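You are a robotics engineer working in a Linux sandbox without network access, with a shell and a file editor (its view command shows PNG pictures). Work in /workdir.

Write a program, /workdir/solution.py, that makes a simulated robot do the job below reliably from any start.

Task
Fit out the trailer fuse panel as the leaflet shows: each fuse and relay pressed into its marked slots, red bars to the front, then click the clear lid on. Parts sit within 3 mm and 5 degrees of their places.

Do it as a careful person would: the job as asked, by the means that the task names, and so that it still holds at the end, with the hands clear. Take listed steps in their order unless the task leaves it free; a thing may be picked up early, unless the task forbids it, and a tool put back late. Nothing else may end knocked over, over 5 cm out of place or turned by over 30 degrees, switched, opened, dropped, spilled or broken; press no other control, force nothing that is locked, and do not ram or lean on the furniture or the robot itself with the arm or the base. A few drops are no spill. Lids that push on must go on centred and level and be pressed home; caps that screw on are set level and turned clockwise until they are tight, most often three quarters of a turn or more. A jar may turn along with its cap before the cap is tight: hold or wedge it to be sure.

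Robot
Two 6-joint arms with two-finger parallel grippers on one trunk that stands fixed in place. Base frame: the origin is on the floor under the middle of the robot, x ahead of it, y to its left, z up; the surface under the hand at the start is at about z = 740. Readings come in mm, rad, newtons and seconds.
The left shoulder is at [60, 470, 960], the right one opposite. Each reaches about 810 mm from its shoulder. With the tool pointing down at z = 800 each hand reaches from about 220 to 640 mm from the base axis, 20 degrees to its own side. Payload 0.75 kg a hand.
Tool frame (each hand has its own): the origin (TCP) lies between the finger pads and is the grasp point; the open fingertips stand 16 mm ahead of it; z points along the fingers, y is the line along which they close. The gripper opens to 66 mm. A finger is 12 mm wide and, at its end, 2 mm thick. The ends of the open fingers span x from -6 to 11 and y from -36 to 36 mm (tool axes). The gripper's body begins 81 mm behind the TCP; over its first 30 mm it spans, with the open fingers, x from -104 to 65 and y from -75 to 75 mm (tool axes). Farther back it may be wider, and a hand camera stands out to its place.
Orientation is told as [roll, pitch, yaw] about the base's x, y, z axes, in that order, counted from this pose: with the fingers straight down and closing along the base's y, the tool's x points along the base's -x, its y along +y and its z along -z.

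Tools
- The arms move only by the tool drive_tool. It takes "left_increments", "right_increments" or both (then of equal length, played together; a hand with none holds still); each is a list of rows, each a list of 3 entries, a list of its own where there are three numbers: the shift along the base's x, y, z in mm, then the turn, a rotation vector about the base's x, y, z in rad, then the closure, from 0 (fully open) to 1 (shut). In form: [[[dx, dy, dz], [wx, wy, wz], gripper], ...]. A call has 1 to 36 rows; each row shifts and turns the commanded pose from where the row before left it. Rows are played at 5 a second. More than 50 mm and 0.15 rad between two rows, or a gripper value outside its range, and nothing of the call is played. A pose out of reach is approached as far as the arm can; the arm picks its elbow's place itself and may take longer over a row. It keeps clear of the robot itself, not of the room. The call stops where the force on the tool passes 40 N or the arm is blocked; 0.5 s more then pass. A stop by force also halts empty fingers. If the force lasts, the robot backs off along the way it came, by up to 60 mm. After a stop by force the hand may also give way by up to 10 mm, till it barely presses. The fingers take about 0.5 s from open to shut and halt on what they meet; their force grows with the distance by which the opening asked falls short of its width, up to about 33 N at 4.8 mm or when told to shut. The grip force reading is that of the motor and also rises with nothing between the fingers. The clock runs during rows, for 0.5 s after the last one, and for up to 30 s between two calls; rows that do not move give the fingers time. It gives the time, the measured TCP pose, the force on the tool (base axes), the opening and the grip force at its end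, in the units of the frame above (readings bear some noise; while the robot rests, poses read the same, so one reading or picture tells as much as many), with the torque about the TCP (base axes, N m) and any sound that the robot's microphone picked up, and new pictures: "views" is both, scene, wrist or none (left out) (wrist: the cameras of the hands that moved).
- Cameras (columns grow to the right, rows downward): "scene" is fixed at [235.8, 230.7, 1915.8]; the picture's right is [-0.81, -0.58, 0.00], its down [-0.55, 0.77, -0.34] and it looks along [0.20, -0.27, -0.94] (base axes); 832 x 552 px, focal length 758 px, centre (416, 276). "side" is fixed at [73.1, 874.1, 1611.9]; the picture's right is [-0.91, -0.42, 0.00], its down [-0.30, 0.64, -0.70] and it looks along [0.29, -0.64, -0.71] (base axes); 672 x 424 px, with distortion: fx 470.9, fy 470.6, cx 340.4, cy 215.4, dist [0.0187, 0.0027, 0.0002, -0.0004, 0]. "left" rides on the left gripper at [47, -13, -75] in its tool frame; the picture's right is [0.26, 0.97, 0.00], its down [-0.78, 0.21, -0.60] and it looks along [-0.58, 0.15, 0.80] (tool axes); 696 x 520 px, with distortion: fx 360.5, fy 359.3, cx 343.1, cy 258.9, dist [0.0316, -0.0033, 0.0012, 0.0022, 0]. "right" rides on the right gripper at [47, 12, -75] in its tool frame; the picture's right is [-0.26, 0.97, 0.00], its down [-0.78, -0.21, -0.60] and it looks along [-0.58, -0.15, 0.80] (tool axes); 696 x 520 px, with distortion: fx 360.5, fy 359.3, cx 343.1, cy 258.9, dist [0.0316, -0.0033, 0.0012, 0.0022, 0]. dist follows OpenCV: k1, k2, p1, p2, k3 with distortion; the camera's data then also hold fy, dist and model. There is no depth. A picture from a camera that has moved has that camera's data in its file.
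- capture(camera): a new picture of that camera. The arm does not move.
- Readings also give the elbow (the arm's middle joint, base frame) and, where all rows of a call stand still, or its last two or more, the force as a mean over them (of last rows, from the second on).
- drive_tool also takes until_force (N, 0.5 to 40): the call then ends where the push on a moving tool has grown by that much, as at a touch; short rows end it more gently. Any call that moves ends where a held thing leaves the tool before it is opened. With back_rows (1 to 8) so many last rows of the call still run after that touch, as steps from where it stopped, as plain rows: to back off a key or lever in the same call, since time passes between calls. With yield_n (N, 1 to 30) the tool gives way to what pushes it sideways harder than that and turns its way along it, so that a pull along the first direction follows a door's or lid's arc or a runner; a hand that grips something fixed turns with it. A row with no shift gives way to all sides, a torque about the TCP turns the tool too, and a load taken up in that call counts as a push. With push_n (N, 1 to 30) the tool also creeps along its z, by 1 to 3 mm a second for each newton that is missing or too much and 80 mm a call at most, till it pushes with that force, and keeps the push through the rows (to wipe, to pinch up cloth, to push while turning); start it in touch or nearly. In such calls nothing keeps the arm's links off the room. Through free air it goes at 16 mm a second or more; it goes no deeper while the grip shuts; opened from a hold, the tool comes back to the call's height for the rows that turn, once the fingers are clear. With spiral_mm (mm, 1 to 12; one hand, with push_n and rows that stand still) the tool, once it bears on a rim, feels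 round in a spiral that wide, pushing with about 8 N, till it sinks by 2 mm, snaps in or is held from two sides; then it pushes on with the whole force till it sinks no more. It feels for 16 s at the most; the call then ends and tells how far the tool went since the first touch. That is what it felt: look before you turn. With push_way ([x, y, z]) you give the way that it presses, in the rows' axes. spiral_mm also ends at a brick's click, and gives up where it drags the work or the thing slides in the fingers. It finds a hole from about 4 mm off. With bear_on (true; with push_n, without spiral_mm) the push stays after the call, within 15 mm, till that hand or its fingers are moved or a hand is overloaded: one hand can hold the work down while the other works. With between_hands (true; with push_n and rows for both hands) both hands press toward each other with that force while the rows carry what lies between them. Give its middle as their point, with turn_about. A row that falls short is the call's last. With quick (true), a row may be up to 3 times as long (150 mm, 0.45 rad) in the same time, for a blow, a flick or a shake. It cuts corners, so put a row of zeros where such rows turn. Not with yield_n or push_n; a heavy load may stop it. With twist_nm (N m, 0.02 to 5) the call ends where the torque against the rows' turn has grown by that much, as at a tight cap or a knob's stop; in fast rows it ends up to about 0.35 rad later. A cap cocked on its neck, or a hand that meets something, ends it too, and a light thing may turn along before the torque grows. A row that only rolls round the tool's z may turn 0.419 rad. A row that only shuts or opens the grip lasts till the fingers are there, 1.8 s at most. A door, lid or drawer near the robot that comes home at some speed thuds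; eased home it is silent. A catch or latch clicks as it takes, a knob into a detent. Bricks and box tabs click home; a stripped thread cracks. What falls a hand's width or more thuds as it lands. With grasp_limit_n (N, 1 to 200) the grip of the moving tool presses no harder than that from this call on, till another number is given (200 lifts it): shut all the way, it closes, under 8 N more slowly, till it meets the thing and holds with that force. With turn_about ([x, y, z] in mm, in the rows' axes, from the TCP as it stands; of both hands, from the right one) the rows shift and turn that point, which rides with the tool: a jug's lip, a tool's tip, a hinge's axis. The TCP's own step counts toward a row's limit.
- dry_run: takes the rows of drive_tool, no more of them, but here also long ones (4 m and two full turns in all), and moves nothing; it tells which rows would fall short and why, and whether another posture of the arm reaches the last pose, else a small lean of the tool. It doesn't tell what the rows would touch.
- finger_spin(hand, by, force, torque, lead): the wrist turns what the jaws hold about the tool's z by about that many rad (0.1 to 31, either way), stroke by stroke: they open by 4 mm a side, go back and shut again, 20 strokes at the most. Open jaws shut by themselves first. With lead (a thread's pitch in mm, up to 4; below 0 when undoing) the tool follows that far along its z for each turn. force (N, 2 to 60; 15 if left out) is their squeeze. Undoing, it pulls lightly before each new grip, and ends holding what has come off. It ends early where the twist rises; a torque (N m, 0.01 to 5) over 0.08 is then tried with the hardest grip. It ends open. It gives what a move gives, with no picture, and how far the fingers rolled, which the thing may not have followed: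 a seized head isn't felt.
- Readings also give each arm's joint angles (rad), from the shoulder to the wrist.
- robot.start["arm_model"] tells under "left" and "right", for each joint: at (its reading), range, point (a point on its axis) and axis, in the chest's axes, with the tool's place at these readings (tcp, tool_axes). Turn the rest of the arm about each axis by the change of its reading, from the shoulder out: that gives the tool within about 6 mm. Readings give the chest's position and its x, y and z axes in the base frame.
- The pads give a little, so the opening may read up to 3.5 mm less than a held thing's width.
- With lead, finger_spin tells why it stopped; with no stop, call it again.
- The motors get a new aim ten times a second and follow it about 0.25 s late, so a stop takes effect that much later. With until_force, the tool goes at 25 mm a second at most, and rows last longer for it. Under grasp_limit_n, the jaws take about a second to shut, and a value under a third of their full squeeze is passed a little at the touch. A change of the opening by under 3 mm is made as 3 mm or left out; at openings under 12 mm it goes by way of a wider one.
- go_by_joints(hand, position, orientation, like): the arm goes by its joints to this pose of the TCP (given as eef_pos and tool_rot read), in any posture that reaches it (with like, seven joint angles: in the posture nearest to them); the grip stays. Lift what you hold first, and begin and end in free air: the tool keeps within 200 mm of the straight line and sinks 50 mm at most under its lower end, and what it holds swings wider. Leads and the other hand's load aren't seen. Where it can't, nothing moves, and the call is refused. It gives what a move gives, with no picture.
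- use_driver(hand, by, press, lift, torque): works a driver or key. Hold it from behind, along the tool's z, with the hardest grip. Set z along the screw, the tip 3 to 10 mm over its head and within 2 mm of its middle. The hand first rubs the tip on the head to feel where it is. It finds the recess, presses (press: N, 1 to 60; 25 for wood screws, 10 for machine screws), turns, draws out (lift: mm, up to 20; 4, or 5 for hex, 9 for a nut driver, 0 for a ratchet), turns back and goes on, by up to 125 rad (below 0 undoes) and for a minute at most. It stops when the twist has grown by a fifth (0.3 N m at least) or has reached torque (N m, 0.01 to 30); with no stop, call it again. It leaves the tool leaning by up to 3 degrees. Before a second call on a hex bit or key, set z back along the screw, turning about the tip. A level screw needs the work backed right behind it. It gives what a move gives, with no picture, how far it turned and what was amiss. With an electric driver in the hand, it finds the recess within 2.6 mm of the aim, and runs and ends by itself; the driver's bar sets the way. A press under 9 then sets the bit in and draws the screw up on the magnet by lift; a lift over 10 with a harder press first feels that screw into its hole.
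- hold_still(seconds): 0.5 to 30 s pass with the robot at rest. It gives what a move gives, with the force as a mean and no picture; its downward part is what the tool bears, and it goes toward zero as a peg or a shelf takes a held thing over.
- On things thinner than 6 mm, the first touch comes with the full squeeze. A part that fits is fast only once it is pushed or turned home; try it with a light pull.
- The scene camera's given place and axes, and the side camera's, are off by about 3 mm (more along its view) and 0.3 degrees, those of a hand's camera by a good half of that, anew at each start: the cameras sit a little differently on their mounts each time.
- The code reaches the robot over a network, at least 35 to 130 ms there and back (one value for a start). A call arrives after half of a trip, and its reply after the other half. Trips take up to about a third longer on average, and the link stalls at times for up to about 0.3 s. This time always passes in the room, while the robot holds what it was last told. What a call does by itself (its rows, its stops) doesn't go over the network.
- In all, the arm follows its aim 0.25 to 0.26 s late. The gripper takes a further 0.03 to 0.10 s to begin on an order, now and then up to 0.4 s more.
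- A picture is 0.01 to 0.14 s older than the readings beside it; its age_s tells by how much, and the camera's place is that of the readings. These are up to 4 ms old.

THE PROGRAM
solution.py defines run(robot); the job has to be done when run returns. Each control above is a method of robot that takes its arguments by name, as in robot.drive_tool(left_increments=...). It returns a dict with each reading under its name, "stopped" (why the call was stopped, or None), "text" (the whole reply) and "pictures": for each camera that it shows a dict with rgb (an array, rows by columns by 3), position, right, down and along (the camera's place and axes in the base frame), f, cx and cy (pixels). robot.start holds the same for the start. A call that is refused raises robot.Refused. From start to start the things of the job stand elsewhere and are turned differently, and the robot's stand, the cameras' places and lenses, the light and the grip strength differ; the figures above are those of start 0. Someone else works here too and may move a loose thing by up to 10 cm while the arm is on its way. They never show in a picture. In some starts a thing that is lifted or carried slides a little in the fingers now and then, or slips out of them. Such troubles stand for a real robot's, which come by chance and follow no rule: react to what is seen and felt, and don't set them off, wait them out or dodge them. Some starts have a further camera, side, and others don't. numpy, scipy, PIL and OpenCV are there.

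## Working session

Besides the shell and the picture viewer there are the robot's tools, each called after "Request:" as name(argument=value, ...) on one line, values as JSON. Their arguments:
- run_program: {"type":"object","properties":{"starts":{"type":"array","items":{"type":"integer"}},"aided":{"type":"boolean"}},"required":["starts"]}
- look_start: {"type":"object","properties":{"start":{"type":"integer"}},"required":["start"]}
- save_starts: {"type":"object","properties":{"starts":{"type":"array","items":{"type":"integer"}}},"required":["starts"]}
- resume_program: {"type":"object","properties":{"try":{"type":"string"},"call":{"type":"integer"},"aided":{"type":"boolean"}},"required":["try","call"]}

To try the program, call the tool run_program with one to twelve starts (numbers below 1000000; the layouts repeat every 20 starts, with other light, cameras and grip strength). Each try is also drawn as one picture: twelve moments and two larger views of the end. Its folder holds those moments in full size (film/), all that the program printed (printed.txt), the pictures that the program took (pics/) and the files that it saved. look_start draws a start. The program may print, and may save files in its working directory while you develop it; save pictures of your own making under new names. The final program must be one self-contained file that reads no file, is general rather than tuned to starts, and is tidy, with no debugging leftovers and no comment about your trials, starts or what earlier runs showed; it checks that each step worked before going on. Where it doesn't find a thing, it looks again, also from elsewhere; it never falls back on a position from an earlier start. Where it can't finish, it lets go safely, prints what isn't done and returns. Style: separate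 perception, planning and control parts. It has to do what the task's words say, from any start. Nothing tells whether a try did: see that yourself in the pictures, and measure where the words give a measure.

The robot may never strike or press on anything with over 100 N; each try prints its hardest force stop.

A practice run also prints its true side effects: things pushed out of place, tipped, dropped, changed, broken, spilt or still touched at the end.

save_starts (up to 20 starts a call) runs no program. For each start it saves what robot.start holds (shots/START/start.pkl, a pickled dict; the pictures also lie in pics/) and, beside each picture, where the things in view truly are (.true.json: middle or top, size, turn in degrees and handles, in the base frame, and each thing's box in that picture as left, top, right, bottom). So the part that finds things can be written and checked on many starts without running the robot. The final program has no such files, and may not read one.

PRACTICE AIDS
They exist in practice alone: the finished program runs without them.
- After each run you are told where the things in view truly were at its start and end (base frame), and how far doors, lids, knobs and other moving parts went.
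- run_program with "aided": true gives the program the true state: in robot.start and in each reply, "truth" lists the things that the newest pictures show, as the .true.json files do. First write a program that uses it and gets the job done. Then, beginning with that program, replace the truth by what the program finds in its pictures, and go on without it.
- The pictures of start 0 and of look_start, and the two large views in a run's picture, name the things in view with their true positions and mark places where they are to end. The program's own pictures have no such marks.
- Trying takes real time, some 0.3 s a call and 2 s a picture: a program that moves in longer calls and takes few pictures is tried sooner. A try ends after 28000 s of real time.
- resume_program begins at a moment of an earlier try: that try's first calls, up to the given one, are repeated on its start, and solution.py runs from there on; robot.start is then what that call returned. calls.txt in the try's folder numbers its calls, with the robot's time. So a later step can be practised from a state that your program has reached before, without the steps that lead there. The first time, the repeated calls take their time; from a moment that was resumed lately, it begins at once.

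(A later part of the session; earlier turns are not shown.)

Request:
run_program(starts=[3], aided=true)

```text
start 3: the program ran to its end; ended at 217 s after 242 calls; force stops 0; side effects: none; picture: runs/011_start3/film.png
truly, at the start (base frame, mm): plug-in relay middle [440.0, -211.0, 767.0], turned -13.0 degrees; plug-in relay middle [503.0, -225.0, 767.0], turned -103.0 degrees; plug-in relay middle [378.0, -197.0, 767.0], turned 167.0 degrees; maxi fuse middle [466.0, 222.0, 765.0], turned -61.0 degrees; maxi fuse middle [385.0, 178.0, 765.0], turned -61.0 degrees; maxi fuse middle [507.0, 244.0, 765.0], turned -61.0 degrees; maxi fuse middle [426.0, 200.0, 765.0], turned -61.0 degrees; clear panel lid middle [297.0, 2.0, 770.0], turned -99.0 degrees; wooden fuse block middle [446.0, 211.0, 750.0], turned -61.0 degrees; banded short socket middle [360.0, 385.0, 759.0], turned -61.0 degrees; wooden relay block middle [440.0, -211.0, 750.0], turned -103.0 degrees; banded short socket middle [435.0, 380.0, 759.0], turned -77.0 degrees; banded deep socket middle [520.0, 380.0, 778.0], turned -109.0 degrees; banded short socket middle [370.0, 450.0, 759.0], turned -135.0 degrees; banded short socket middle [445.0, 445.0, 759.0], turned -93.0 degrees; fuse panel leaflet middle [682.0, -89.0, 873.0], turned -83.0 degrees
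truly, at the end (base frame, mm): plug-in relay middle [440.0, -211.0, 767.0], turned -13.0 degrees; plug-in relay middle [503.0, -225.0, 767.0], turned -103.0 degrees; plug-in relay middle [378.0, -197.0, 767.0], turned 167.0 degrees; maxi fuse middle [466.0, 222.0, 765.0], turned -61.0 degrees; maxi fuse middle [385.0, 178.0, 765.0], turned -61.0 degrees; maxi fuse middle [507.0, 244.0, 765.0], turned -61.0 degrees; maxi fuse middle [426.0, 200.0, 765.0], turned -61.0 degrees; clear panel lid middle [297.0, 2.0, 770.0], turned -99.0 degrees; banded short socket middle [360.0, 385.0, 759.0], turned -61.0 degrees; banded short socket middle [370.0, 450.0, 759.0], turned -135.0 degrees; banded short socket middle [435.0, 380.0, 759.0], turned -77.0 degrees; banded short socket middle [445.0, 445.0, 759.0], turned -93.0 degrees; banded deep socket middle [520.0, 380.0, 778.0], turned -109.0 degrees; banded deep socket middle [530.0, 450.0, 778.0], turned -125.0 degrees; wooden relay block middle [440.0, -211.0, 750.0], turned -103.0 degrees; wooden fuse block middle [446.0, 211.0, 750.0], turned -61.0 degrees
-8.0 | 0.8 -2.5 -3.9 | 0.6 -1.6 -2.2 | 0.0 -1.0 -1.2 | 0.2 -0.3 -0.1 | -0.5 -0.1 -0.2
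   in2 6 rot [-11.09  -9.28   7.28] -16.0 10.4 -19.8 | -6.7 9.0 0.3 | -2.7 5.1 6.5 | -1.5 3.5 6.3 | -0.2 0.9 5.9 | 0.1 0.4 5.7 | 0.3 0.2 5.4
right 0 [ 1.01  0.73  1.24 -0.38  1.    1.19]
   in 5 rot [ 4.65  2.6  -0.17] -7.9 -10.6 -19.7 | -8.4 -3.3 -14.2 | -3.4 -3.0 -3.4 | -1.3 -1.6 0.4 | -0.8 -1.2 1.4 | -0.0 0.2 2.0
   out 7 rot [-4.66 -2.4   0.19] 10.1 -11.0 -28.6 | 5.9 -6.5 -14.7 | 2.6 -1.4 -7.0 | 1.5 -1.2 -4.3 | 0.7 -0.6 -2.2 | 0.5 -0.4 -0.4 | 0.3 -0.3 -0.4 | -0.3 0.4 0.1
   in2 7 rot [ 15.9  -11.37   1.1 ] -16.1 10.3 -21.1 | -6.1 7.4 -0.9 | -1.8 3.1 5.8 | -0.7 2.2 5.3 | -0.6 1.3 5.7 | 0.6 0.8 6.6 | 0.7 0.8 6.5 | 1.0 -0.3 6.1
right 0 [ 1.01  1.    0.71 -0.23  1.3   1.06]
   in 7 rot [ 13.6  -12.24  -6.44] -9.4 -10.4 -17.6 | -2.7 -9.3 -1.8 | -0.8 -3.7 -1.5 | -0.5 -1.9 -0.5 | -0.4 -1.4 -0.6 | -0.2 -0.7 0.8 | -0.1 -0.6 0.7 | -0.2 0.2 0.5
   out 13 rot [-17.32   8.78   5.24] 9.3 -10.8 -32.5 | 5.5 -6.4 -15.0 | 2.6 -3.2 -6.5 | 0.9 -1.2 -4.7 | 0.5 -1.3 -2.7 | 0.4 -0.5 -1.2 | -1.2 -0.1 -1.0 | -1.2 -0.0 -1.0 | -2.3 1.2 -1.2 | -2.2 1.2 -1.1 | -2.5 1.3 -0.8 | -2.7 1.3 -0.5 | -2.6 1.3 -0.3 | -2.6 1.4 -0.1
   in2 10 rot [ 19.4  -15.24  -1.94] -10.4 10.0 -1.6 | -4.5 6.0 -1.5 | -2.6 3.2 -0.3 | -0.9 1.8 -0.9 | -0.2 1.0 0.5 | -0.3 0.9 0.4 | -0.1 0.1 -0.9 | 0.0 -0.1 -1.0 | 0.1 -0.2 -1.1 | -0.0 -0.2 -1.3 | -0.0 -0.2 1.2
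right 0 [ 0.97  0.71  1.31 -0.52  0.89  1.26]
   in 13 rot [-4.41  4.21 -4.37] -7.6 -6.4 -20.8 | -3.1 -4.4 -11.0 | -2.1 -2.2 -7.9 | -1.3 -2.1 -5.1 | -1.2 -0.9 -4.2 | -1.1 -0.4 -3.9 | 0.3 0.2 -1.4 | 1.2 0.2 -0.5 | 1.0 0.3 -0.6 | 1.1 0.4 -0.5 | 1.0 0.4 -0.6 | 1.0 0.5 -0.6 | 1.1 0.5 -0.5 | 1.0 1.2 -0.3
   out 7 rot [-0.    0.22 -3.  ] 10.7 -9.2 -28.6 | 6.6 -8.5 -13.3 | 2.7 -3.6 -8.1 | 1.3 -3.3 -4.5 | 0.2 -1.8 -2.8 | -0.0 -1.0 -2.0 | -0.1 0.7 -0.9 | -0.3 0.9 0.0
   in2 5 rot [18.62 -8.67 -2.18] -16.1 10.4 -20.4 | -7.6 4.7 -2.0 | -0.1 3.6 8.1 | -0.1 2.1 7.8 | 0.4 1.8 7.9 | 0.1 -0.9 8.1
right 90 [ 0.64  0.63  1.52  0.72  0.75 -1.41]
   in 7 rot [-8.35 13.13 -5.14] -12.1 -9.6 -26.6 | -5.5 -4.7 -13.2 | -2.8 -2.7 -6.9 | -1.0 -0.4 -3.3 | -1.0 -0.4 -2.4 | -0.8 -0.4 -0.9 | -0.8 -0.3 -0.4 | -0.1 1.2 0.2
   out 7 rot [ 4.72 -7.47  0.75] 12.7 -8.2 -27.1 | 6.5 -7.7 -14.8 | 3.5 -4.0 -7.9 | 1.7 0.2 -2.7 | 0.6 0.3 -1.9 | 0.1 0.4 -0.8 | -0.1 0.4 -0.4 | -0.6 0.6 0.2
   in2 5 rot [  9.56 -17.52   9.06] -16.0 13.0 -15.8 | -6.3 5.5 -1.5 | -2.9 3.0 1.8 | -0.9 1.9 1.6 | 0.9 0.8 1.6 | 1.1 -0.7 1.3
```

```bash
cd /workdir; cat runs/011_start3/printed.txt | cut -c1-330
```

```text
left -90 [-0.79  0.76  1.18 -0.26  1.    0.9 ]
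   in 6 rot [ -6.61 -10.48   5.53] -10.7 -7.6 -19.8 | -4.7 -4.9 -5.2 | -1.1 -1.8 1.0 | -0.7 -1.8 1.9 | -0.4 -0.5 1.5 | -0.2 -0.3 2.1 | 0.1 -0.1 1.8
   out 8 rot [2.42 4.75 5.67] 10.4 -7.9 -21.3 | 6.1 -4.0 -20.1 | 4.5 -2.6 -10.7 | 1.7 -0.6 -5.6 | 0.6 -0.3 -3.0 | 0.4 -0.4 -1.3 | 0.2 -0.4 -0.6 | -0.5 -0.1 -0.7 | -1.3 -0.1 0.0
   in2 8 rot [-17.6  -18.14   5.85] -14.5 6.6 -10.3 | -4.7 6.3 1.7 | -1.6 6.4 1.8 | -1.1 3.5 1.2 | -0.6 2.1 1.3 | 0.1 1.4 0.8 | 0.2 0.4 0.8 | 0.3 0.4 0.7 | 0.3 0.2 0.5
left 0 [-1.05  0.64  1.49  0.71  0.83 -1.49]
   in 6 rot [ 9.06 10.79 -3.84] -10.1 -8.6 -28.2 | -5.5 -5.2 -12.9 | -2.8 -2.9 -7.3 | -1.4 -1.4 -3.4 | -1.2 -0.9 -2.0 | -0.9 0.7 0.0 | 0.8 0.5 1.7
   out 11 rot [ 5.78  5.78 -5.09] 11.2 -10.1 -27.9 | 7.4 -7.2 -13.4 | 3.2 -3.3 -7.2 | 0.8 -1.8 -3.7 | 0.6 -1.6 -2.0 | -0.1 -0.5 -1.3 | -0.3 -0.4 -1.4 | -0.5 -0.3 -1.3 | -1.1 -0.3 -1.4 | -1.5 0.1 -0.9 | -1.6 0.2 -0.9 | -1.6 0.4 0.0
   in2 7 rot [-5.89 -8.21 10.13] -16.3 12.0 -21.4 | -7.3 6.8 -6.6 | -2.2 3.2 0.7 | -1.5 2.4 1.4 | -1.3 1.0 1.3 | -0.8 0.7 2.1 | -0.4 -1.0 1.9 | -0.2 -1.0 2.1
left 0 [-1.04  0.73  1.26  0.43  0.98 -1.25]
   in 5 rot [ 1.83 -1.34 -2.2 ] -9.3 -11.6 -23.0 | -8.7 -5.5 -15.8 | -3.5 -2.7 -4.4 | -1.0 -0.8 0.3 | -0.0 -0.6 1.6 | 0.1 -0.2 1.9
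   out 8 rot [ 2.75 -0.34  2.21] 12.5 -10.7 -29.6 | 5.8 -4.9 -13.8 | 2.3 -1.8 -7.0 | 0.5 -0.2 -3.6 | -0.4 -0.4 -2.0 | -0.4 -0.1 -1.1 | -0.8 0.1 -0.4 | -0.9 0.2 -0.4 | -0.8 -0.2 0.6
   in2 10 rot [-13.83  -9.23  10.03] -14.4 12.3 -15.1 | -4.8 5.5 2.1 | -2.4 2.9 2.6 | -2.1 1.7 2.6 | -1.1 1.3 2.6 | -0.9 1.2 2.6 | -0.4 0.1 2.1 | -0.4 -0.0 2.0 | -0.3 -0.1 1.9 | -0.3 -0.2 1.8 | -0.2 -0.3 1.7
left 0 [-0.99  0.76  1.2   0.41  0.99 -1.19]
   in 12 rot [-0.01 -3.34  3.  ] -9.8 -10.1 -24.8 | -4.2 -4.1 -10.0 | -2.9 -2.5 -5.9 | -0.1 -1.0 -1.3 | 0.0 -1.0 -1.1 | 0.0 -1.0 -1.0 | -0.3 0.6 -0.8 | -0.7 0.8 -0.8 | -0.7 0.8 -0.7 | -0.7 0.8 -0.6 | -0.7 0.9 -0.5 | -0.5 1.1 0.5 | 0.3 0.9 1.3
   out 7 rot [1.83 2.66 0.8 ] 11.1 -10.6 -30.3 | 7.2 -4.7 -15.9 | 3.8 -3.0 -8.0 | 0.8 -2.5 -3.9 | 0.6 -1.6 -2.2 | 0.0 -1.0 -1.2 | 0.2 -0.3 -0.1 | -0.5 -0.1 -0.2
   in2 6 rot [-11.09  -9.28   7.28] -16.0 10.4 -19.8 | -6.7 9.0 0.3 | -2.7 5.1 6.5 | -1.5 3.5 6.3 | -0.2 0.9 5.9 | 0.1 0.4 5.7 | 0.3 0.2 5.4
right 0 [ 1.01  0.73  1.24 -0.38  1.    1.19]
   in 5 rot [ 4.65  2.6  -0.17] -7.9 -10.6 -19.7 | -8.4 -3.3 -14.2 | -3.4 -3.0 -3.4 | -1.3 -1.6 0.4 | -0.8 -1.2 1.4 | -0.0 0.2 2.0
   out 7 rot [-4.66 -2.4   0.19] 10.1 -11.0 -28.6 | 5.9 -6.5 -14.7 | 2.6 -1.4 -7.0 | 1.5 -1.2 -4.3 | 0.7 -0.6 -2.2 | 0.5 -0.4 -0.4 | 0.3 -0.3 -0.4 | -0.3 0.4 0.1
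   in2 7 rot [ 15.9  -11.37   1.1 ] -16.1 10.3 -21.1 | -6.1 7.4 -0.9 | -1.8 3.1 5.8 | -0.7 2.2 5.3 | -0.6 1.3 5.7 | 0.6 0.8 6.6 | 0.7 0.8 6.5 | 1.0 -0.3 6.1
right 0 [ 1.01  1.    0.71 -0.23  1.3   1.06]
   in 7 rot [ 13.6  -12.24  -6.44] -9.4 -10.4 -17.6 | -2.7 -9.3 -1.8 | -0.8 -3.7 -1.5 | -0.5 -1.9 -0.5 | -0.4 -1.4 -0.6 | -0.2 -0.7 0.8 | -0.1 -0.6 0.7 | -0.2 0.2 0.5
   out 13 rot [-17.32   8.78   5.24] 9.3 -10.8 -32.5 | 5.5 -6.4 -15.0 | 2.6 -3.2 -6.5 | 0.9 -1.2 -4.7 | 0.5 -1.3 -2.7 | 0.4 -0.5 -1.2 | -1.2 -0.1 -1.0 | -1.2 -0.0 -1.0 | -2.3 1.2 -1.2 | -2.2 1.2 -1.1 | -2.5 1.3 -0.8 | -2.7 1.3 -0.5 | -2.6 1.3 -0.3 | -2.6 1.4 -0.1
   in2 10 rot [ 19.4  -15.24  -1.94] -10.4 10.0 -1.6 | -4.5 6.0 -1.5 | -2.6 3.2 -0.3 | -0.9 1.8 -0.9 | -0.2 1.0 0.5 | -0.3 0.9 0.4 | -0.1 0.1 -0.9 | 0.0 -0.1 -1.0 | 0.1 -0.2 -1.1 | -0.0 -0.2 -1.3 | -0.0 -0.2 1.2
right 0 [ 0.97  0.71  1.31 -0.52  0.89  1.26]
   in 13 rot [-4.41  4.21 -4.37] -7.6 -6.4 -20.8 | -3.1 -4.4 -11.0 | -2.1 -2.2 -7.9 | -1.3 -2.1 -5.1 | -1.2 -0.9 -4.2 | -1.1 -0.4 -3.9 | 0.3 0.2 -1.4 | 1.2 0.2 -0.5 | 1.0 0.3 -0.6 | 1.1 0.4 -0.5 | 1.0 0.4 -0.6 | 1.0 0.5 -0.6 | 1.1 0.5 -0.5 | 1.0 1.2 -0.3
   out 7 rot [-0.    0.22 -3.  ] 10.7 -9.2 -28.6 | 6.6 -8.5 -13.3 | 2.7 -3.6 -8.1 | 1.3 -3.3 -4.5 | 0.2 -1.8 -2.8 | -0.0 -1.0 -2.0 | -0.1 0.7 -0.9 | -0.3 0.9 0.0
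   in2 5 rot [18.62 -8.67 -2.18] -16.1 10.4 -20.4 | -7.6 4.7 -2.0 | -0.1 3.6 8.1 | -0.1 2.1 7.8 | 0.4 1.8 7.9 | 0.1 -0.9 8.1
right 90 [ 0.64  0.63  1.52  0.72  0.75 -1.41]
   in 7 rot [-8.35 13.13 -5.14] -12.1 -9.6 -26.6 | -5.5 -4.7 -13.2 | -2.8 -2.7 -6.9 | -1.0 -0.4 -3.3 | -1.0 -0.4 -2.4 | -0.8 -0.4 -0.9 | -0.8 -0.3 -0.4 | -0.1 1.2 0.2
   out 7 rot [ 4.72 -7.47  0.75] 12.7 -8.2 -27.1 | 6.5 -7.7 -14.8 | 3.5 -4.0 -7.9 | 1.7 0.2 -2.7 | 0.6 0.3 -1.9 | 0.1 0.4 -0.8 | -0.1 0.4 -0.4 | -0.6 0.6 0.2
   in2 5 rot [  9.56 -17.52   9.06] -16.0 13.0 -15.8 | -6.3 5.5 -1.5 | -2.9 3.0 1.8 | -0.9 1.9 1.6 | 0.9 0.8 1.6 | 1.1 -0.7 1.3
```

```bash
cd /workdir; ls; ls src dev runs; wc -l src/*.py; cat src/a_geometry.py src/b_things.py
```

```text
dev
pics
runs
shots
solution.py
src
start0
view
dev:
M005.npy
__pycache__
build.py
cal.pkl
cam.py
core.py
dbg.py
exp.py
kin.py
m.py
mont.py
o5.pkl
panels.pkl
shapefit.py
t1.py
t10.py
t11.py
t12.py
t13.py
t14.py
t15.py
t16.py
t17.py
t18.py
t2.py
t3.py
t4.py
t5.py
t6.py
t7.py
t8.py
t9.py
trk.py

runs:
002_start10
003_start3
004_start3
005_start3
006_start3
007_start3
008_start3
009_start3
010_start14
010_start16
010_start3
011_start3

src:
a_geometry.py
b_things.py
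c_vision.py
d_kinematics.py
  153 src/a_geometry.py
   46 src/b_things.py
  213 src/c_vision.py
   50 src/d_kinematics.py
  462 total
"""Fits the relays, the fuses and the lid to the trailer fuse panel.

Lengths are in mm and angles in rad. A pose is a 4 x 4 matrix, in the base frame unless its name says otherwise.
"""
import itertools
from dataclasses import dataclass, field

import cv2
import numpy as np
from scipy.spatial import ConvexHull
from scipy.spatial.transform import Rotation

# ======================================================================================================================
# Geometry
# ======================================================================================================================
X, Y, Z = np.eye(3)
DEG = np.pi / 180


def frame(rotation=None, position=(0, 0, 0)):
    pose = np.eye(4)
    if rotation is not None:
        pose[:3, :3] = rotation
    pose[:3, 3] = position
    return pose


def shift(x=0.0, y=0.0, z=0.0):
    return frame(position=(x, y, z))


def turn(axis, angle):
    return frame(Rotation.from_rotvec(np.multiply(axis, angle)).as_matrix())


def invert(pose):
    return frame(pose[:3, :3].T, -pose[:3, :3].T @ pose[:3, 3])


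def place(pose, points):
    return np.asarray(points, float) @ pose[:3, :3].T + pose[:3, 3]


def from_vector(vector):
    return frame(Rotation.from_rotvec(vector[3:]).as_matrix(), vector[:3])


def to_vector(pose):
    return np.r_[pose[:3, 3], Rotation.from_matrix(pose[:3, :3]).as_rotvec()]


def difference(goal, start):
    """Shift and turn, in base axes, that lead from start to goal."""
    return np.r_[goal[:3, 3] - start[:3, 3], Rotation.from_matrix(goal[:3, :3] @ start[:3, :3].T).as_rotvec()]


def advance(pose, step):
    return frame(Rotation.from_rotvec(step[3:]).as_matrix() @ pose[:3, :3], pose[:3, 3] + step[:3])


def raised(pose, height):
    return shift(z=height) @ pose


def yaw_of(pose):
    return np.arctan2(pose[1, 0], pose[0, 0])


def tilt_of(pose):
    return np.arccos(np.clip(pose[2, 2], -1, 1))


def length(vector):
    return float(np.linalg.norm(vector))


def unit(vectors):
    return vectors / np.maximum(np.linalg.norm(vectors, axis=-1, keepdims=True), 1e-9)


def box_corners(width, depth, bottom, top, bevel=0.0, at=(0, 0)):
    half = np.array([width, depth, top - bottom]) / 2
    signs = np.array(list(itertools.product((-1, 1), repeat=3)))
    insets = bevel * (1 - np.eye(3)) if bevel else np.zeros((1, 3))
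    return np.vstack([signs * (half - inset) for inset in insets]) + [at[0], at[1], (bottom + top) / 2]


class Solid:
    """A convex body. Marks are coloured rectangles (x, y, width, depth, colour) on its top."""

    def __init__(self, corners, colour=(0, 0, 0), marks=(), outlined=True):
        self.corners = np.asarray(corners, float)
        self.colour = np.array(colour, float)
        self.outlined = outlined
        top = self.corners[:, 2].max()
        loop = np.array([(-1, -1), (1, -1), (1, 1), (-1, 1)]) / 2
        self.marks = [(np.c_[loop * (w, d) + (x, y), np.full(4, top)], np.array(c, float)) for x, y, w, d, c in marks]
        planes = ConvexHull(self.corners).equations
        self.planes = planes[np.unique(planes.round(3) + 0.0, axis=0, return_index=True)[1]]
        self.on_plane = np.abs(self.corners @ self.planes[:, :3].T + self.planes[:, 3]).T < 1e-3

    def edges(self):
        """Ends, and normals of the two faces, of each edge."""
        for i, j in itertools.combinations(range(len(self.planes)), 2):
            ends = self.corners[self.on_plane[i] & self.on_plane[j]]
            if len(ends) == 2:
                yield ends[0], ends[1], self.planes[i, :3], self.planes[j, :3]

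    def distance(self, points):
        """Distance of points from the body, negative inside; an underestimate off its edges."""
        return (points @ self.planes[:, :3].T + self.planes[:, 3]).max(axis=-1)

    def hides(self, points, eye):
        """Whether the body lies between each point and the eye."""
        height = points @ self.planes[:, :3].T + self.planes[:, 3] + 0.05
        slope = (eye - points) @ self.planes[:, :3].T
        crossing = -height / np.where(np.abs(slope) < 1e-9, 1e-9, slope)
        enter = np.where(slope < 0, crossing, 0).max(axis=1)
        leave = np.where(slope >= 0, crossing, 1).min(axis=1)
        return np.maximum(enter, 0) < leave


class Shape:
    """Solids in one frame, with points along their edges for matching to pictures."""

    def __init__(self, solids, spacing=2.0):
        self.solids = solids
        rows = []

        def sample(start, end, faces, contrast):
            span = length(end - start) - 1.6
            count = int(round(span / spacing + 0.3))
            along = unit(end - start)
            for k in range(count):
                rows.append((start + along * (0.8 + (k + 0.5) * span / count), along, faces, contrast))

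        for solid in solids:
            if solid.outlined:
                for start, end, *faces in solid.edges():
                    sample(start, end, faces, np.zeros(3))
            for index, (loop, colour) in enumerate(solid.marks):
                around = [c for other, c in solid.marks[:index] if (other[0] <= loop[0]).all() and (other[2] >= loop[2]).all()]
                for k in range(4):
                    sample(loop[k - 1], loop[k], (Z, Z), unit(colour - (around[-1] if around else solid.colour)))
        self.points, self.along, self.faces, self.contrast = (np.array(column) for column in zip(*rows))

    def visible(self, eye):
        facing = np.einsum("nij,nj->ni", self.faces, unit(eye - self.points)).max(axis=1) > 0.06
        for solid in self.solids:
            facing &= ~solid.hides(self.points, eye)
        return facing


# ======================================================================================================================
# The things of the job
# ======================================================================================================================
# Their frames have x to the right, y to the back and z up. A part's origin is the middle of the face that it sits on.
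TABLE_HEIGHT = 740.0
PANEL_HEIGHT = 30.0
BLOCK_HEIGHT = 20.0
TABLE_COLOUR, WOOD, STEEL = (205, 178, 155), (170, 125, 80), (150, 152, 160)
BLACK, DARK, WHITE, BAR_RED = (15, 15, 15), (60, 60, 62), (215, 210, 200), (205, 55, 55)


def relay_shape(colour, q=None):
    q = {**dict(w=28, b=1.2, h=26, z=2.6, rw=28, rh=3, bx=23, by=5, y=-9.6), **(q or {})}
    return Shape([Solid(box_corners(q['rw'], q['rw'], 0, q['rh']), (40, 38, 38)),
                  Solid(box_corners(q['w'], q['w'], q['z'], q['h'], q['b']), colour, [(0, q['y'], q['bx'], q['by'], BAR_RED)])])


def fuse_shape(colour, q=None):
    q = {**dict(w=28, d=7.5, cw=29.2, cd=8.9, z=18, h=21.6, b=0), **(q or {})}
    return Shape([Solid(box_corners(q['w'], q['d'], 0, q['z']), colour), Solid(box_corners(q['cw'], q['cd'], q['z'], q['h'], q['b']), colour)], 1.5)


RELAYS = {"TAIL": (52, (220, 215, 212)), "STOP": (0, (58, 92, 180)), "TURN": (-52, (140, 140, 150))}
FUSES = {"50": (57, (214, 58, 58)), "40": (19, (234, 124, 52)), "30": (-19, (68, 168, 94)), "20": (-57, (232, 195, 52))}
RELAY_ROW, FUSE_ROW = 24.0, -21.0


def panel_shape():
    marks, slots = [], []
    for x, colour in RELAYS.values():
        marks.append((x, 1.7, 30, 11, colour))
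        slots += [(x + dx, RELAY_ROW + dy, 3.9, 9.4) for dx, dy in ((-8.8, 0), (8.8, 0), (0, -7.2))]
        slots.append((x, RELAY_ROW + 8.85, 9.4, 3.9))
    for x, colour in FUSES.values():
        marks.append((x, -35.35, 24, 12, colour))
        slots += [(x + dx, FUSE_ROW, 11.1, 3.9) for dx in (-6.6, 6.6)]
    for x, y, width, depth in slots:
        marks += [(x, y, width, depth, WHITE), (x, y, width - 2, depth - 2, BLACK)]
    return Shape([Solid(box_corners(200, 130, -30, -27, at=(0, 8)), STEEL, outlined=False),
                  Solid(box_corners(170, 98, -27, -10), DARK, outlined=False),
                  Solid(box_corners(159, 87, -10, 0), DARK, marks, outlined=False)], 2.5)


PANEL = panel_shape()
```

```bash
cd /workdir; cat src/c_vision.py src/d_kinematics.py; cat dev/build.py
```

```text
# ======================================================================================================================
# Perception: matching shapes to pictures
# ======================================================================================================================
class View:
    """A picture, its camera's pose, and the pixels that the hand does not cover."""

    def __init__(self, picture, pose=None):
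        self.rgb = np.asarray(picture["rgb"]).astype(np.float32)
        self.focal = np.array([picture["f"], picture.get("fy", picture["f"])], float)
        self.centre = np.array([picture["cx"], picture["cy"]], float)
        self.lens = np.array(picture.get("dist", np.zeros(5)), float)
        if pose is None:
            axes = np.array([picture["right"], picture["down"], picture["along"]], float).T
            pose = frame(Rotation.from_matrix(axes).as_matrix(), picture["position"])
        self.pose = pose
        self.size = np.array(self.rgb.shape[1::-1])
        self.free = np.ones(self.rgb.shape[:2], np.uint8)
        smooth = cv2.GaussianBlur(self.rgb, (0, 0), 0.6)
        self.slopes = [cv2.Scharr(smooth, cv2.CV_32F, 1 - k, k, scale=1 / 32) for k in (0, 1)]

    def project(self, points):
        local = place(invert(self.pose), points)
        x, y = (local[..., k] / np.maximum(local[..., 2], 1.0) for k in (0, 1))
        k1, k2, p1, p2 = self.lens[:4]
        r2 = np.minimum(x * x + y * y, 4.0)
        gain = 1 + r2 * (k1 + r2 * k2)
        return np.stack([x * gain + 2 * p1 * x * y + p2 * (r2 + 2 * x * x),
                         y * gain + 2 * p2 * x * y + p1 * (r2 + 2 * y * y)], axis=-1) * self.focal + self.centre

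    def on_level(self, pixel, height):
        """Where a pixel's ray meets a level plane."""
        matrix = np.array([[self.focal[0], 0, self.centre[0]], [0, self.focal[1], self.centre[1]], [0, 0, 1]])
        ray = self.pose[:3, :3] @ np.r_[cv2.undistortPoints(np.array([[pixel]], float), matrix, self.lens)[0, 0], 1]
        return self.pose[:3, 3] + ray * (height - self.pose[2, 3]) / min(ray[2], -0.05)

    def scale_at(self, point):
        """Pixels per mm."""
        return self.focal[0] / max(place(invert(self.pose), point)[2], 30.0)

    def cover(self, corners, margin=5):
        """Leaves the outline of a convex body out of all matching."""
        outline = cv2.convexHull(self.project(corners).clip(-9000, 9000).astype(np.int32))
        cv2.fillConvexPoly(self.free, outline, 0)
        cv2.polylines(self.free, [outline], True, 0, 2 * margin)

    def shows(self, pixels):
        inside = ((pixels > 3) & (pixels < self.size - 4)).all(axis=-1)
        index = pixels.clip(0, self.size - 1).astype(int)
        return inside & (self.free[index[..., 1], index[..., 0]] > 0)


def sample(image, pixels):
    grid = pixels.reshape(len(pixels), -1, 2).astype(np.float32)
    return cv2.remap(image, grid, None, cv2.INTER_LINEAR, borderMode=cv2.BORDER_REPLICATE).reshape(*pixels.shape[:-1], -1)


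def sketch(view, things, origin, size, zoom):
    """Paints (shape, pose) pairs, the first undermost, as the camera would see them. Gives RGB and coverage."""
    canvas = np.zeros((2 * size[1], 2 * size[0], 4), np.uint8)

    def paint(points, colour):
        pixels = ((view.project(points) - origin + 0.5) * 2 * zoom - 0.5).clip(-9000, 9000)
        cv2.fillConvexPoly(canvas, cv2.convexHull((pixels * 16).astype(np.int32)), (*map(float, colour), 255), shift=4)

    for shape, pose in things:
        eye = place(invert(pose), view.pose[:3, 3])
        for solid in shape.solids:
            for plane, member in zip(solid.planes, solid.on_plane):
                if plane[:3] @ eye + plane[3] > 0:
                    paint(place(pose, solid.corners[member]), solid.colour * (0.72 + 0.28 * max(pose[2, :3] @ plane[:3], 0)))
            for loop, colour in solid.marks:
                if eye[2] > loop[0, 2]:
                    paint(place(pose, loop), colour)
    small = cv2.resize(canvas.astype(np.float32), tuple(size), interpolation=cv2.INTER_AREA)
    return small[..., :3], (small[..., 3] > 254).astype(np.float32)


def colour_features(rgb):
    red, green, blue = np.moveaxis(np.sqrt(rgb + 8) * 16, -1, 0)
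    return np.dstack([red - green, (red + green) / 2 - blue, (red + green + blue) / 8]).astype(np.float32)


def correlate(image, free, template, mask):
    """Normalised correlation over the pixels that both masks allow, lessened where these are few."""
    def slide(a, b):
        return cv2.matchTemplate(a, b, cv2.TM_CCORR)

    image = (image - image.mean(axis=(0, 1))) * free[..., None]
    template = (template - template[mask > 0].mean(axis=0)) * mask[..., None]
    count = np.maximum(slide(free, mask), 1)
    image_sum = np.dstack([slide(np.ascontiguousarray(image[..., k]), mask) for k in range(3)])
    template_sum = np.dstack([slide(free, np.ascontiguousarray(template[..., k])) for k in range(3)])
    product = slide(image, template) - (image_sum * template_sum).sum(axis=2) / count
    image_spread = slide((image ** 2).sum(axis=2), mask) - (image_sum ** 2).sum(axis=2) / count
    template_spread = slide(free, (template ** 2).sum(axis=2)) - (template_sum ** 2).sum(axis=2) / count
    floor = 20 * mask.sum()
    score = product / np.sqrt(np.maximum(image_spread, floor) * np.maximum(template_spread, floor))
    return score * np.minimum(count / (0.3 * mask.sum()), 1)


def search(view, things, poses, radius, detail):
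    """Slides each pose over its level, up to radius, and gives the best (score, pose).

    things are (shape, offset from the pose); detail is the number of pixels per mm to match with.
    """
    start = poses[0][:3, 3]
    scale = view.scale_at(start)
    zoom = 1 / max(1, round(scale / detail))
    corners = np.vstack([place(offset, solid.corners) for shape, offset in things for solid in shape.solids])
    reach = int(np.ceil(radius * scale * zoom)) + 1
    cell = round(1 / zoom)
    crop = view.size // cell
    image, free = (cv2.resize(a[:crop[1] * cell, :crop[0] * cell], tuple(crop), interpolation=cv2.INTER_AREA)
                   for a in (view.rgb, view.free.astype(np.float32)))
    pad = ((2 * reach,) * 2,) * 2
    image = np.pad(colour_features(image), (*pad, (0, 0)), mode="edge")
    free = np.pad((free > 0.99).astype(np.float32), pad)
    best = (0.0, poses[0])
    for pose in poses:
        pixels = view.project(place(pose, corners)) * zoom
        low = np.floor(pixels.min(axis=0)).clip(-reach, crop + reach).astype(int)
        high = np.ceil(pixels.max(axis=0)).clip(-reach, crop + reach).astype(int)
        if (high - low).min() < 5:
            continue
        template, mask = sketch(view, [(shape, pose @ offset) for shape, offset in things], low * cell, high - low, zoom)
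        if mask.sum() < 20:
            continue
        window = np.s_[low[1] + reach:high[1] + 3 * reach, low[0] + reach:high[0] + 3 * reach]
        scores = correlate(image[window], free[window], colour_features(template), mask)
        _, score, _, peak = cv2.minMaxLoc(scores)
        if score > best[0]:
            pivot = view.on_level((low + high) / 2 * cell, pose[2, 3])
            moved = view.on_level(((low + high) / 2 + peak - reach) * cell, pose[2, 3])
            best = (score, shift(*(moved - pivot)) @ pose)
    return best


@dataclass
class Match:
    pose: np.ndarray
    covariance: np.ndarray
    share: float  # of the edge points in view that lie on an edge of the picture
    count: int


def edge_evidence(view, shape, pose, reach, others):
    """Per edge point in view: how it moves across its edge with the pose, and offsets and strengths of edges near it."""
    eye = view.pose[:3, 3]
    points = place(pose, shape.points)
    seen = shape.visible(place(invert(pose), eye)) & view.shows(view.project(points))
    for other, other_pose in others:
        back = invert(other_pose)
        for solid in other.solids:
            seen &= ~solid.hides(place(back, points), place(back, eye))
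    if seen.sum() < 6:
        return None
    local, contrast = shape.points[seen], shape.contrast[seen]
    pixels = view.project(points[seen])
    along = unit(view.project(place(pose, local + 0.3 * shape.along[seen])) - pixels)
    across = along[:, ::-1] * (1, -1)
    steps = np.array([0.05] * 3 + [0.001] * 3)
    motion = np.stack([((view.project(place(pose @ from_vector(step), local)) - pixels) * across).sum(axis=1)
                       for step in np.diag(steps)], axis=1) / steps

    offsets = np.arange(-reach - 0.5, reach + 0.51, 0.5)
    grid = (pixels[:, None, None] + offsets[None, :, None, None] * across[:, None, None]
            + np.array([-1.5, 0, 1.5])[None, None, :, None] * along[:, None, None])
    slope_x, slope_y = (sample(slope, grid).mean(axis=2) for slope in view.slopes)
    step = slope_x * across[:, None, :1] + slope_y * across[:, None, 1:]
    magnitude = np.linalg.norm(step, axis=2) + 1e-6
    straightness = magnitude ** 2 / ((slope_x ** 2 + slope_y ** 2).sum(axis=2) + 1e-6)
    expected = np.einsum("nsc,nc->ns", step, contrast).clip(0)
    strength = np.where(contrast.any(axis=1)[:, None], expected, magnitude)
    before, middle, after = strength[:, :-2], strength[:, 1:-1], strength[:, 2:]
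    purity = (straightness * (strength / magnitude) ** 2)[:, 1:-1]
    weight = ((middle >= before) & (middle > after) & (middle > 1.5)) * purity * middle / (middle + 6)
    position = offsets[1:-1] + 0.25 * (before - after) / np.minimum(before - 2 * middle + after, -1e-6)
    strongest = np.argsort(-weight, axis=1)[:, :2 + int(reach // 3)]
    weight = np.take_along_axis(weight, strongest, axis=1)
    return motion, np.take_along_axis(position, strongest, axis=1).clip(-99, 99), weight, pixels


def align(view, shape, guess, spread, reach=8, others=(), start=None):
    """Fits a pose to the picture's edges; spread is the guess's standard deviation, in the shape's own axes."""
    prior = np.diag(1 / np.square(spread))
    pose = guess if start is None else start
    random = np.random.default_rng(0)
    for reach, starts in ((reach, 80), (min(reach, 4), 30), (2, 1)):
        evidence = edge_evidence(view, shape, pose, reach, others)
        if evidence is None:
            return Match(guess, np.linalg.inv(prior), 0.0, 0)
        motion, position, weight, _ = evidence
        departure = to_vector(invert(guess) @ pose)
        scatter = np.linalg.inv(prior + motion.T @ motion / len(motion) / (0.35 * reach) ** 2)
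        steps = random.standard_normal((starts, 6)) @ np.linalg.cholesky(scatter).T
        steps[0] = 0
        trust = 4 / np.sqrt(len(motion))
        for width in np.geomspace(max(0.3 * reach, 0.7), 0.6, 10):
            gaps = position - (steps @ motion.T)[..., None]
            fits = weight * np.exp(-0.5 * (gaps / width) ** 2)
            gap = np.take_along_axis(gaps, fits.argmax(axis=2)[..., None], axis=2)[..., 0]
            fit = fits.max(axis=2)
            pull = fit * trust / width ** 2
            information = (pull[:, None, :] * motion.T) @ motion + prior
            gradient = (pull * gap) @ motion - (departure + steps) @ prior
            steps = steps + np.linalg.solve(information, gradient[..., None])[..., 0]
        total = departure + steps
        best = np.argmax(fit.sum(axis=1) * trust - 0.5 * ((total @ prior) * total).sum(axis=1))
        pose = pose @ from_vector(steps[best])
    good = (np.abs(gap[best]) < 0.9) & (fit[best] > 0.12)
    return Match(pose, np.linalg.inv(information[best]), float(good.mean()), int(good.sum()))


# ======================================================================================================================
# Planning: kinematics
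# ======================================================================================================================
ELBOW_OFFSET, UPPER_ARM, FOREARM, HAND_LENGTH = 59.55, 300.0, 300.0, 199.75
POINTING_DOWN = frame(np.diag([-1.0, 1.0, -1.0]))


def about_z(angle):
    c, s = np.cos(angle), np.sin(angle)
    return np.array([[c, -s, 0], [s, c, 0], [0, 0, 1.0]])


def about_y(angle):
    c, s = np.cos(angle), np.sin(angle)
    return np.array([[c, 0, s], [0, 1, 0], [-s, 0, c]])


def forward(shoulder, joints):
    """Tool pose and Jacobian for the joints waist, shoulder, elbow, roll, pitch and spin."""
    turret = about_z(joints[0])
    upper = turret @ about_y(joints[1])
    fore = upper @ about_y(joints[2])
    rolled = fore @ about_z(joints[3])
    tool = rolled @ about_y(joints[4]) @ about_z(joints[5])
    elbow = shoulder + upper @ (ELBOW_OFFSET, 0, UPPER_ARM)
    wrist = elbow + FOREARM * fore[:, 2]
    tip = wrist + HAND_LENGTH * tool[:, 2]
    axes = np.array([Z, turret[:, 1], turret[:, 1], fore[:, 2], rolled[:, 1], tool[:, 2]])
    pivots = np.array([shoulder, shoulder, elbow, wrist, wrist, wrist])
    return frame(tool, tip), np.c_[np.cross(axes, tip - pivots), axes].T


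def inverse(shoulder, pose):
    """Joints for a tool pose; a pose out of reach gives the stretched arm."""
    wrist = pose[:3, 3] - HAND_LENGTH * pose[:3, 2] - shoulder
    upper, kink = np.hypot(ELBOW_OFFSET, UPPER_ARM), np.arctan2(ELBOW_OFFSET, UPPER_ARM)
    bend = np.arccos(np.clip((wrist @ wrist - upper ** 2 - FOREARM ** 2) / (2 * upper * FOREARM), -1, 1))
    waist = np.arctan2(wrist[1], wrist[0])
    lift = (np.arctan2(np.hypot(*wrist[:2]), wrist[2]) - kink
            - np.arctan2(FOREARM * np.sin(bend), upper + FOREARM * np.cos(bend)))
    hand = (about_z(waist) @ about_y(lift + bend + kink)).T @ pose[:3, :3]
    return np.array([waist, lift, bend + kink, np.arctan2(hand[1, 2], hand[0, 2]),
                     np.arccos(np.clip(hand[2, 2], -1, 1)), np.arctan2(hand[2, 1], -hand[2, 0])])


def hand_pose(position, yaw, lean=0.0):
    """The tool pointing down, turned by yaw, and leaning back toward its camera by lean."""
    return shift(*position) @ turn(Z, yaw) @ turn(Y, -lean) @ POINTING_DOWN


import glob,sys
src=''.join(open(f).read() for f in sorted(glob.glob('/workdir/src/*.py'))).rstrip()+'\n'
open('/workdir/dev/core.py','w').write(src)
if len(sys.argv)>1: open('/workdir/solution.py','w').write(src)
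```

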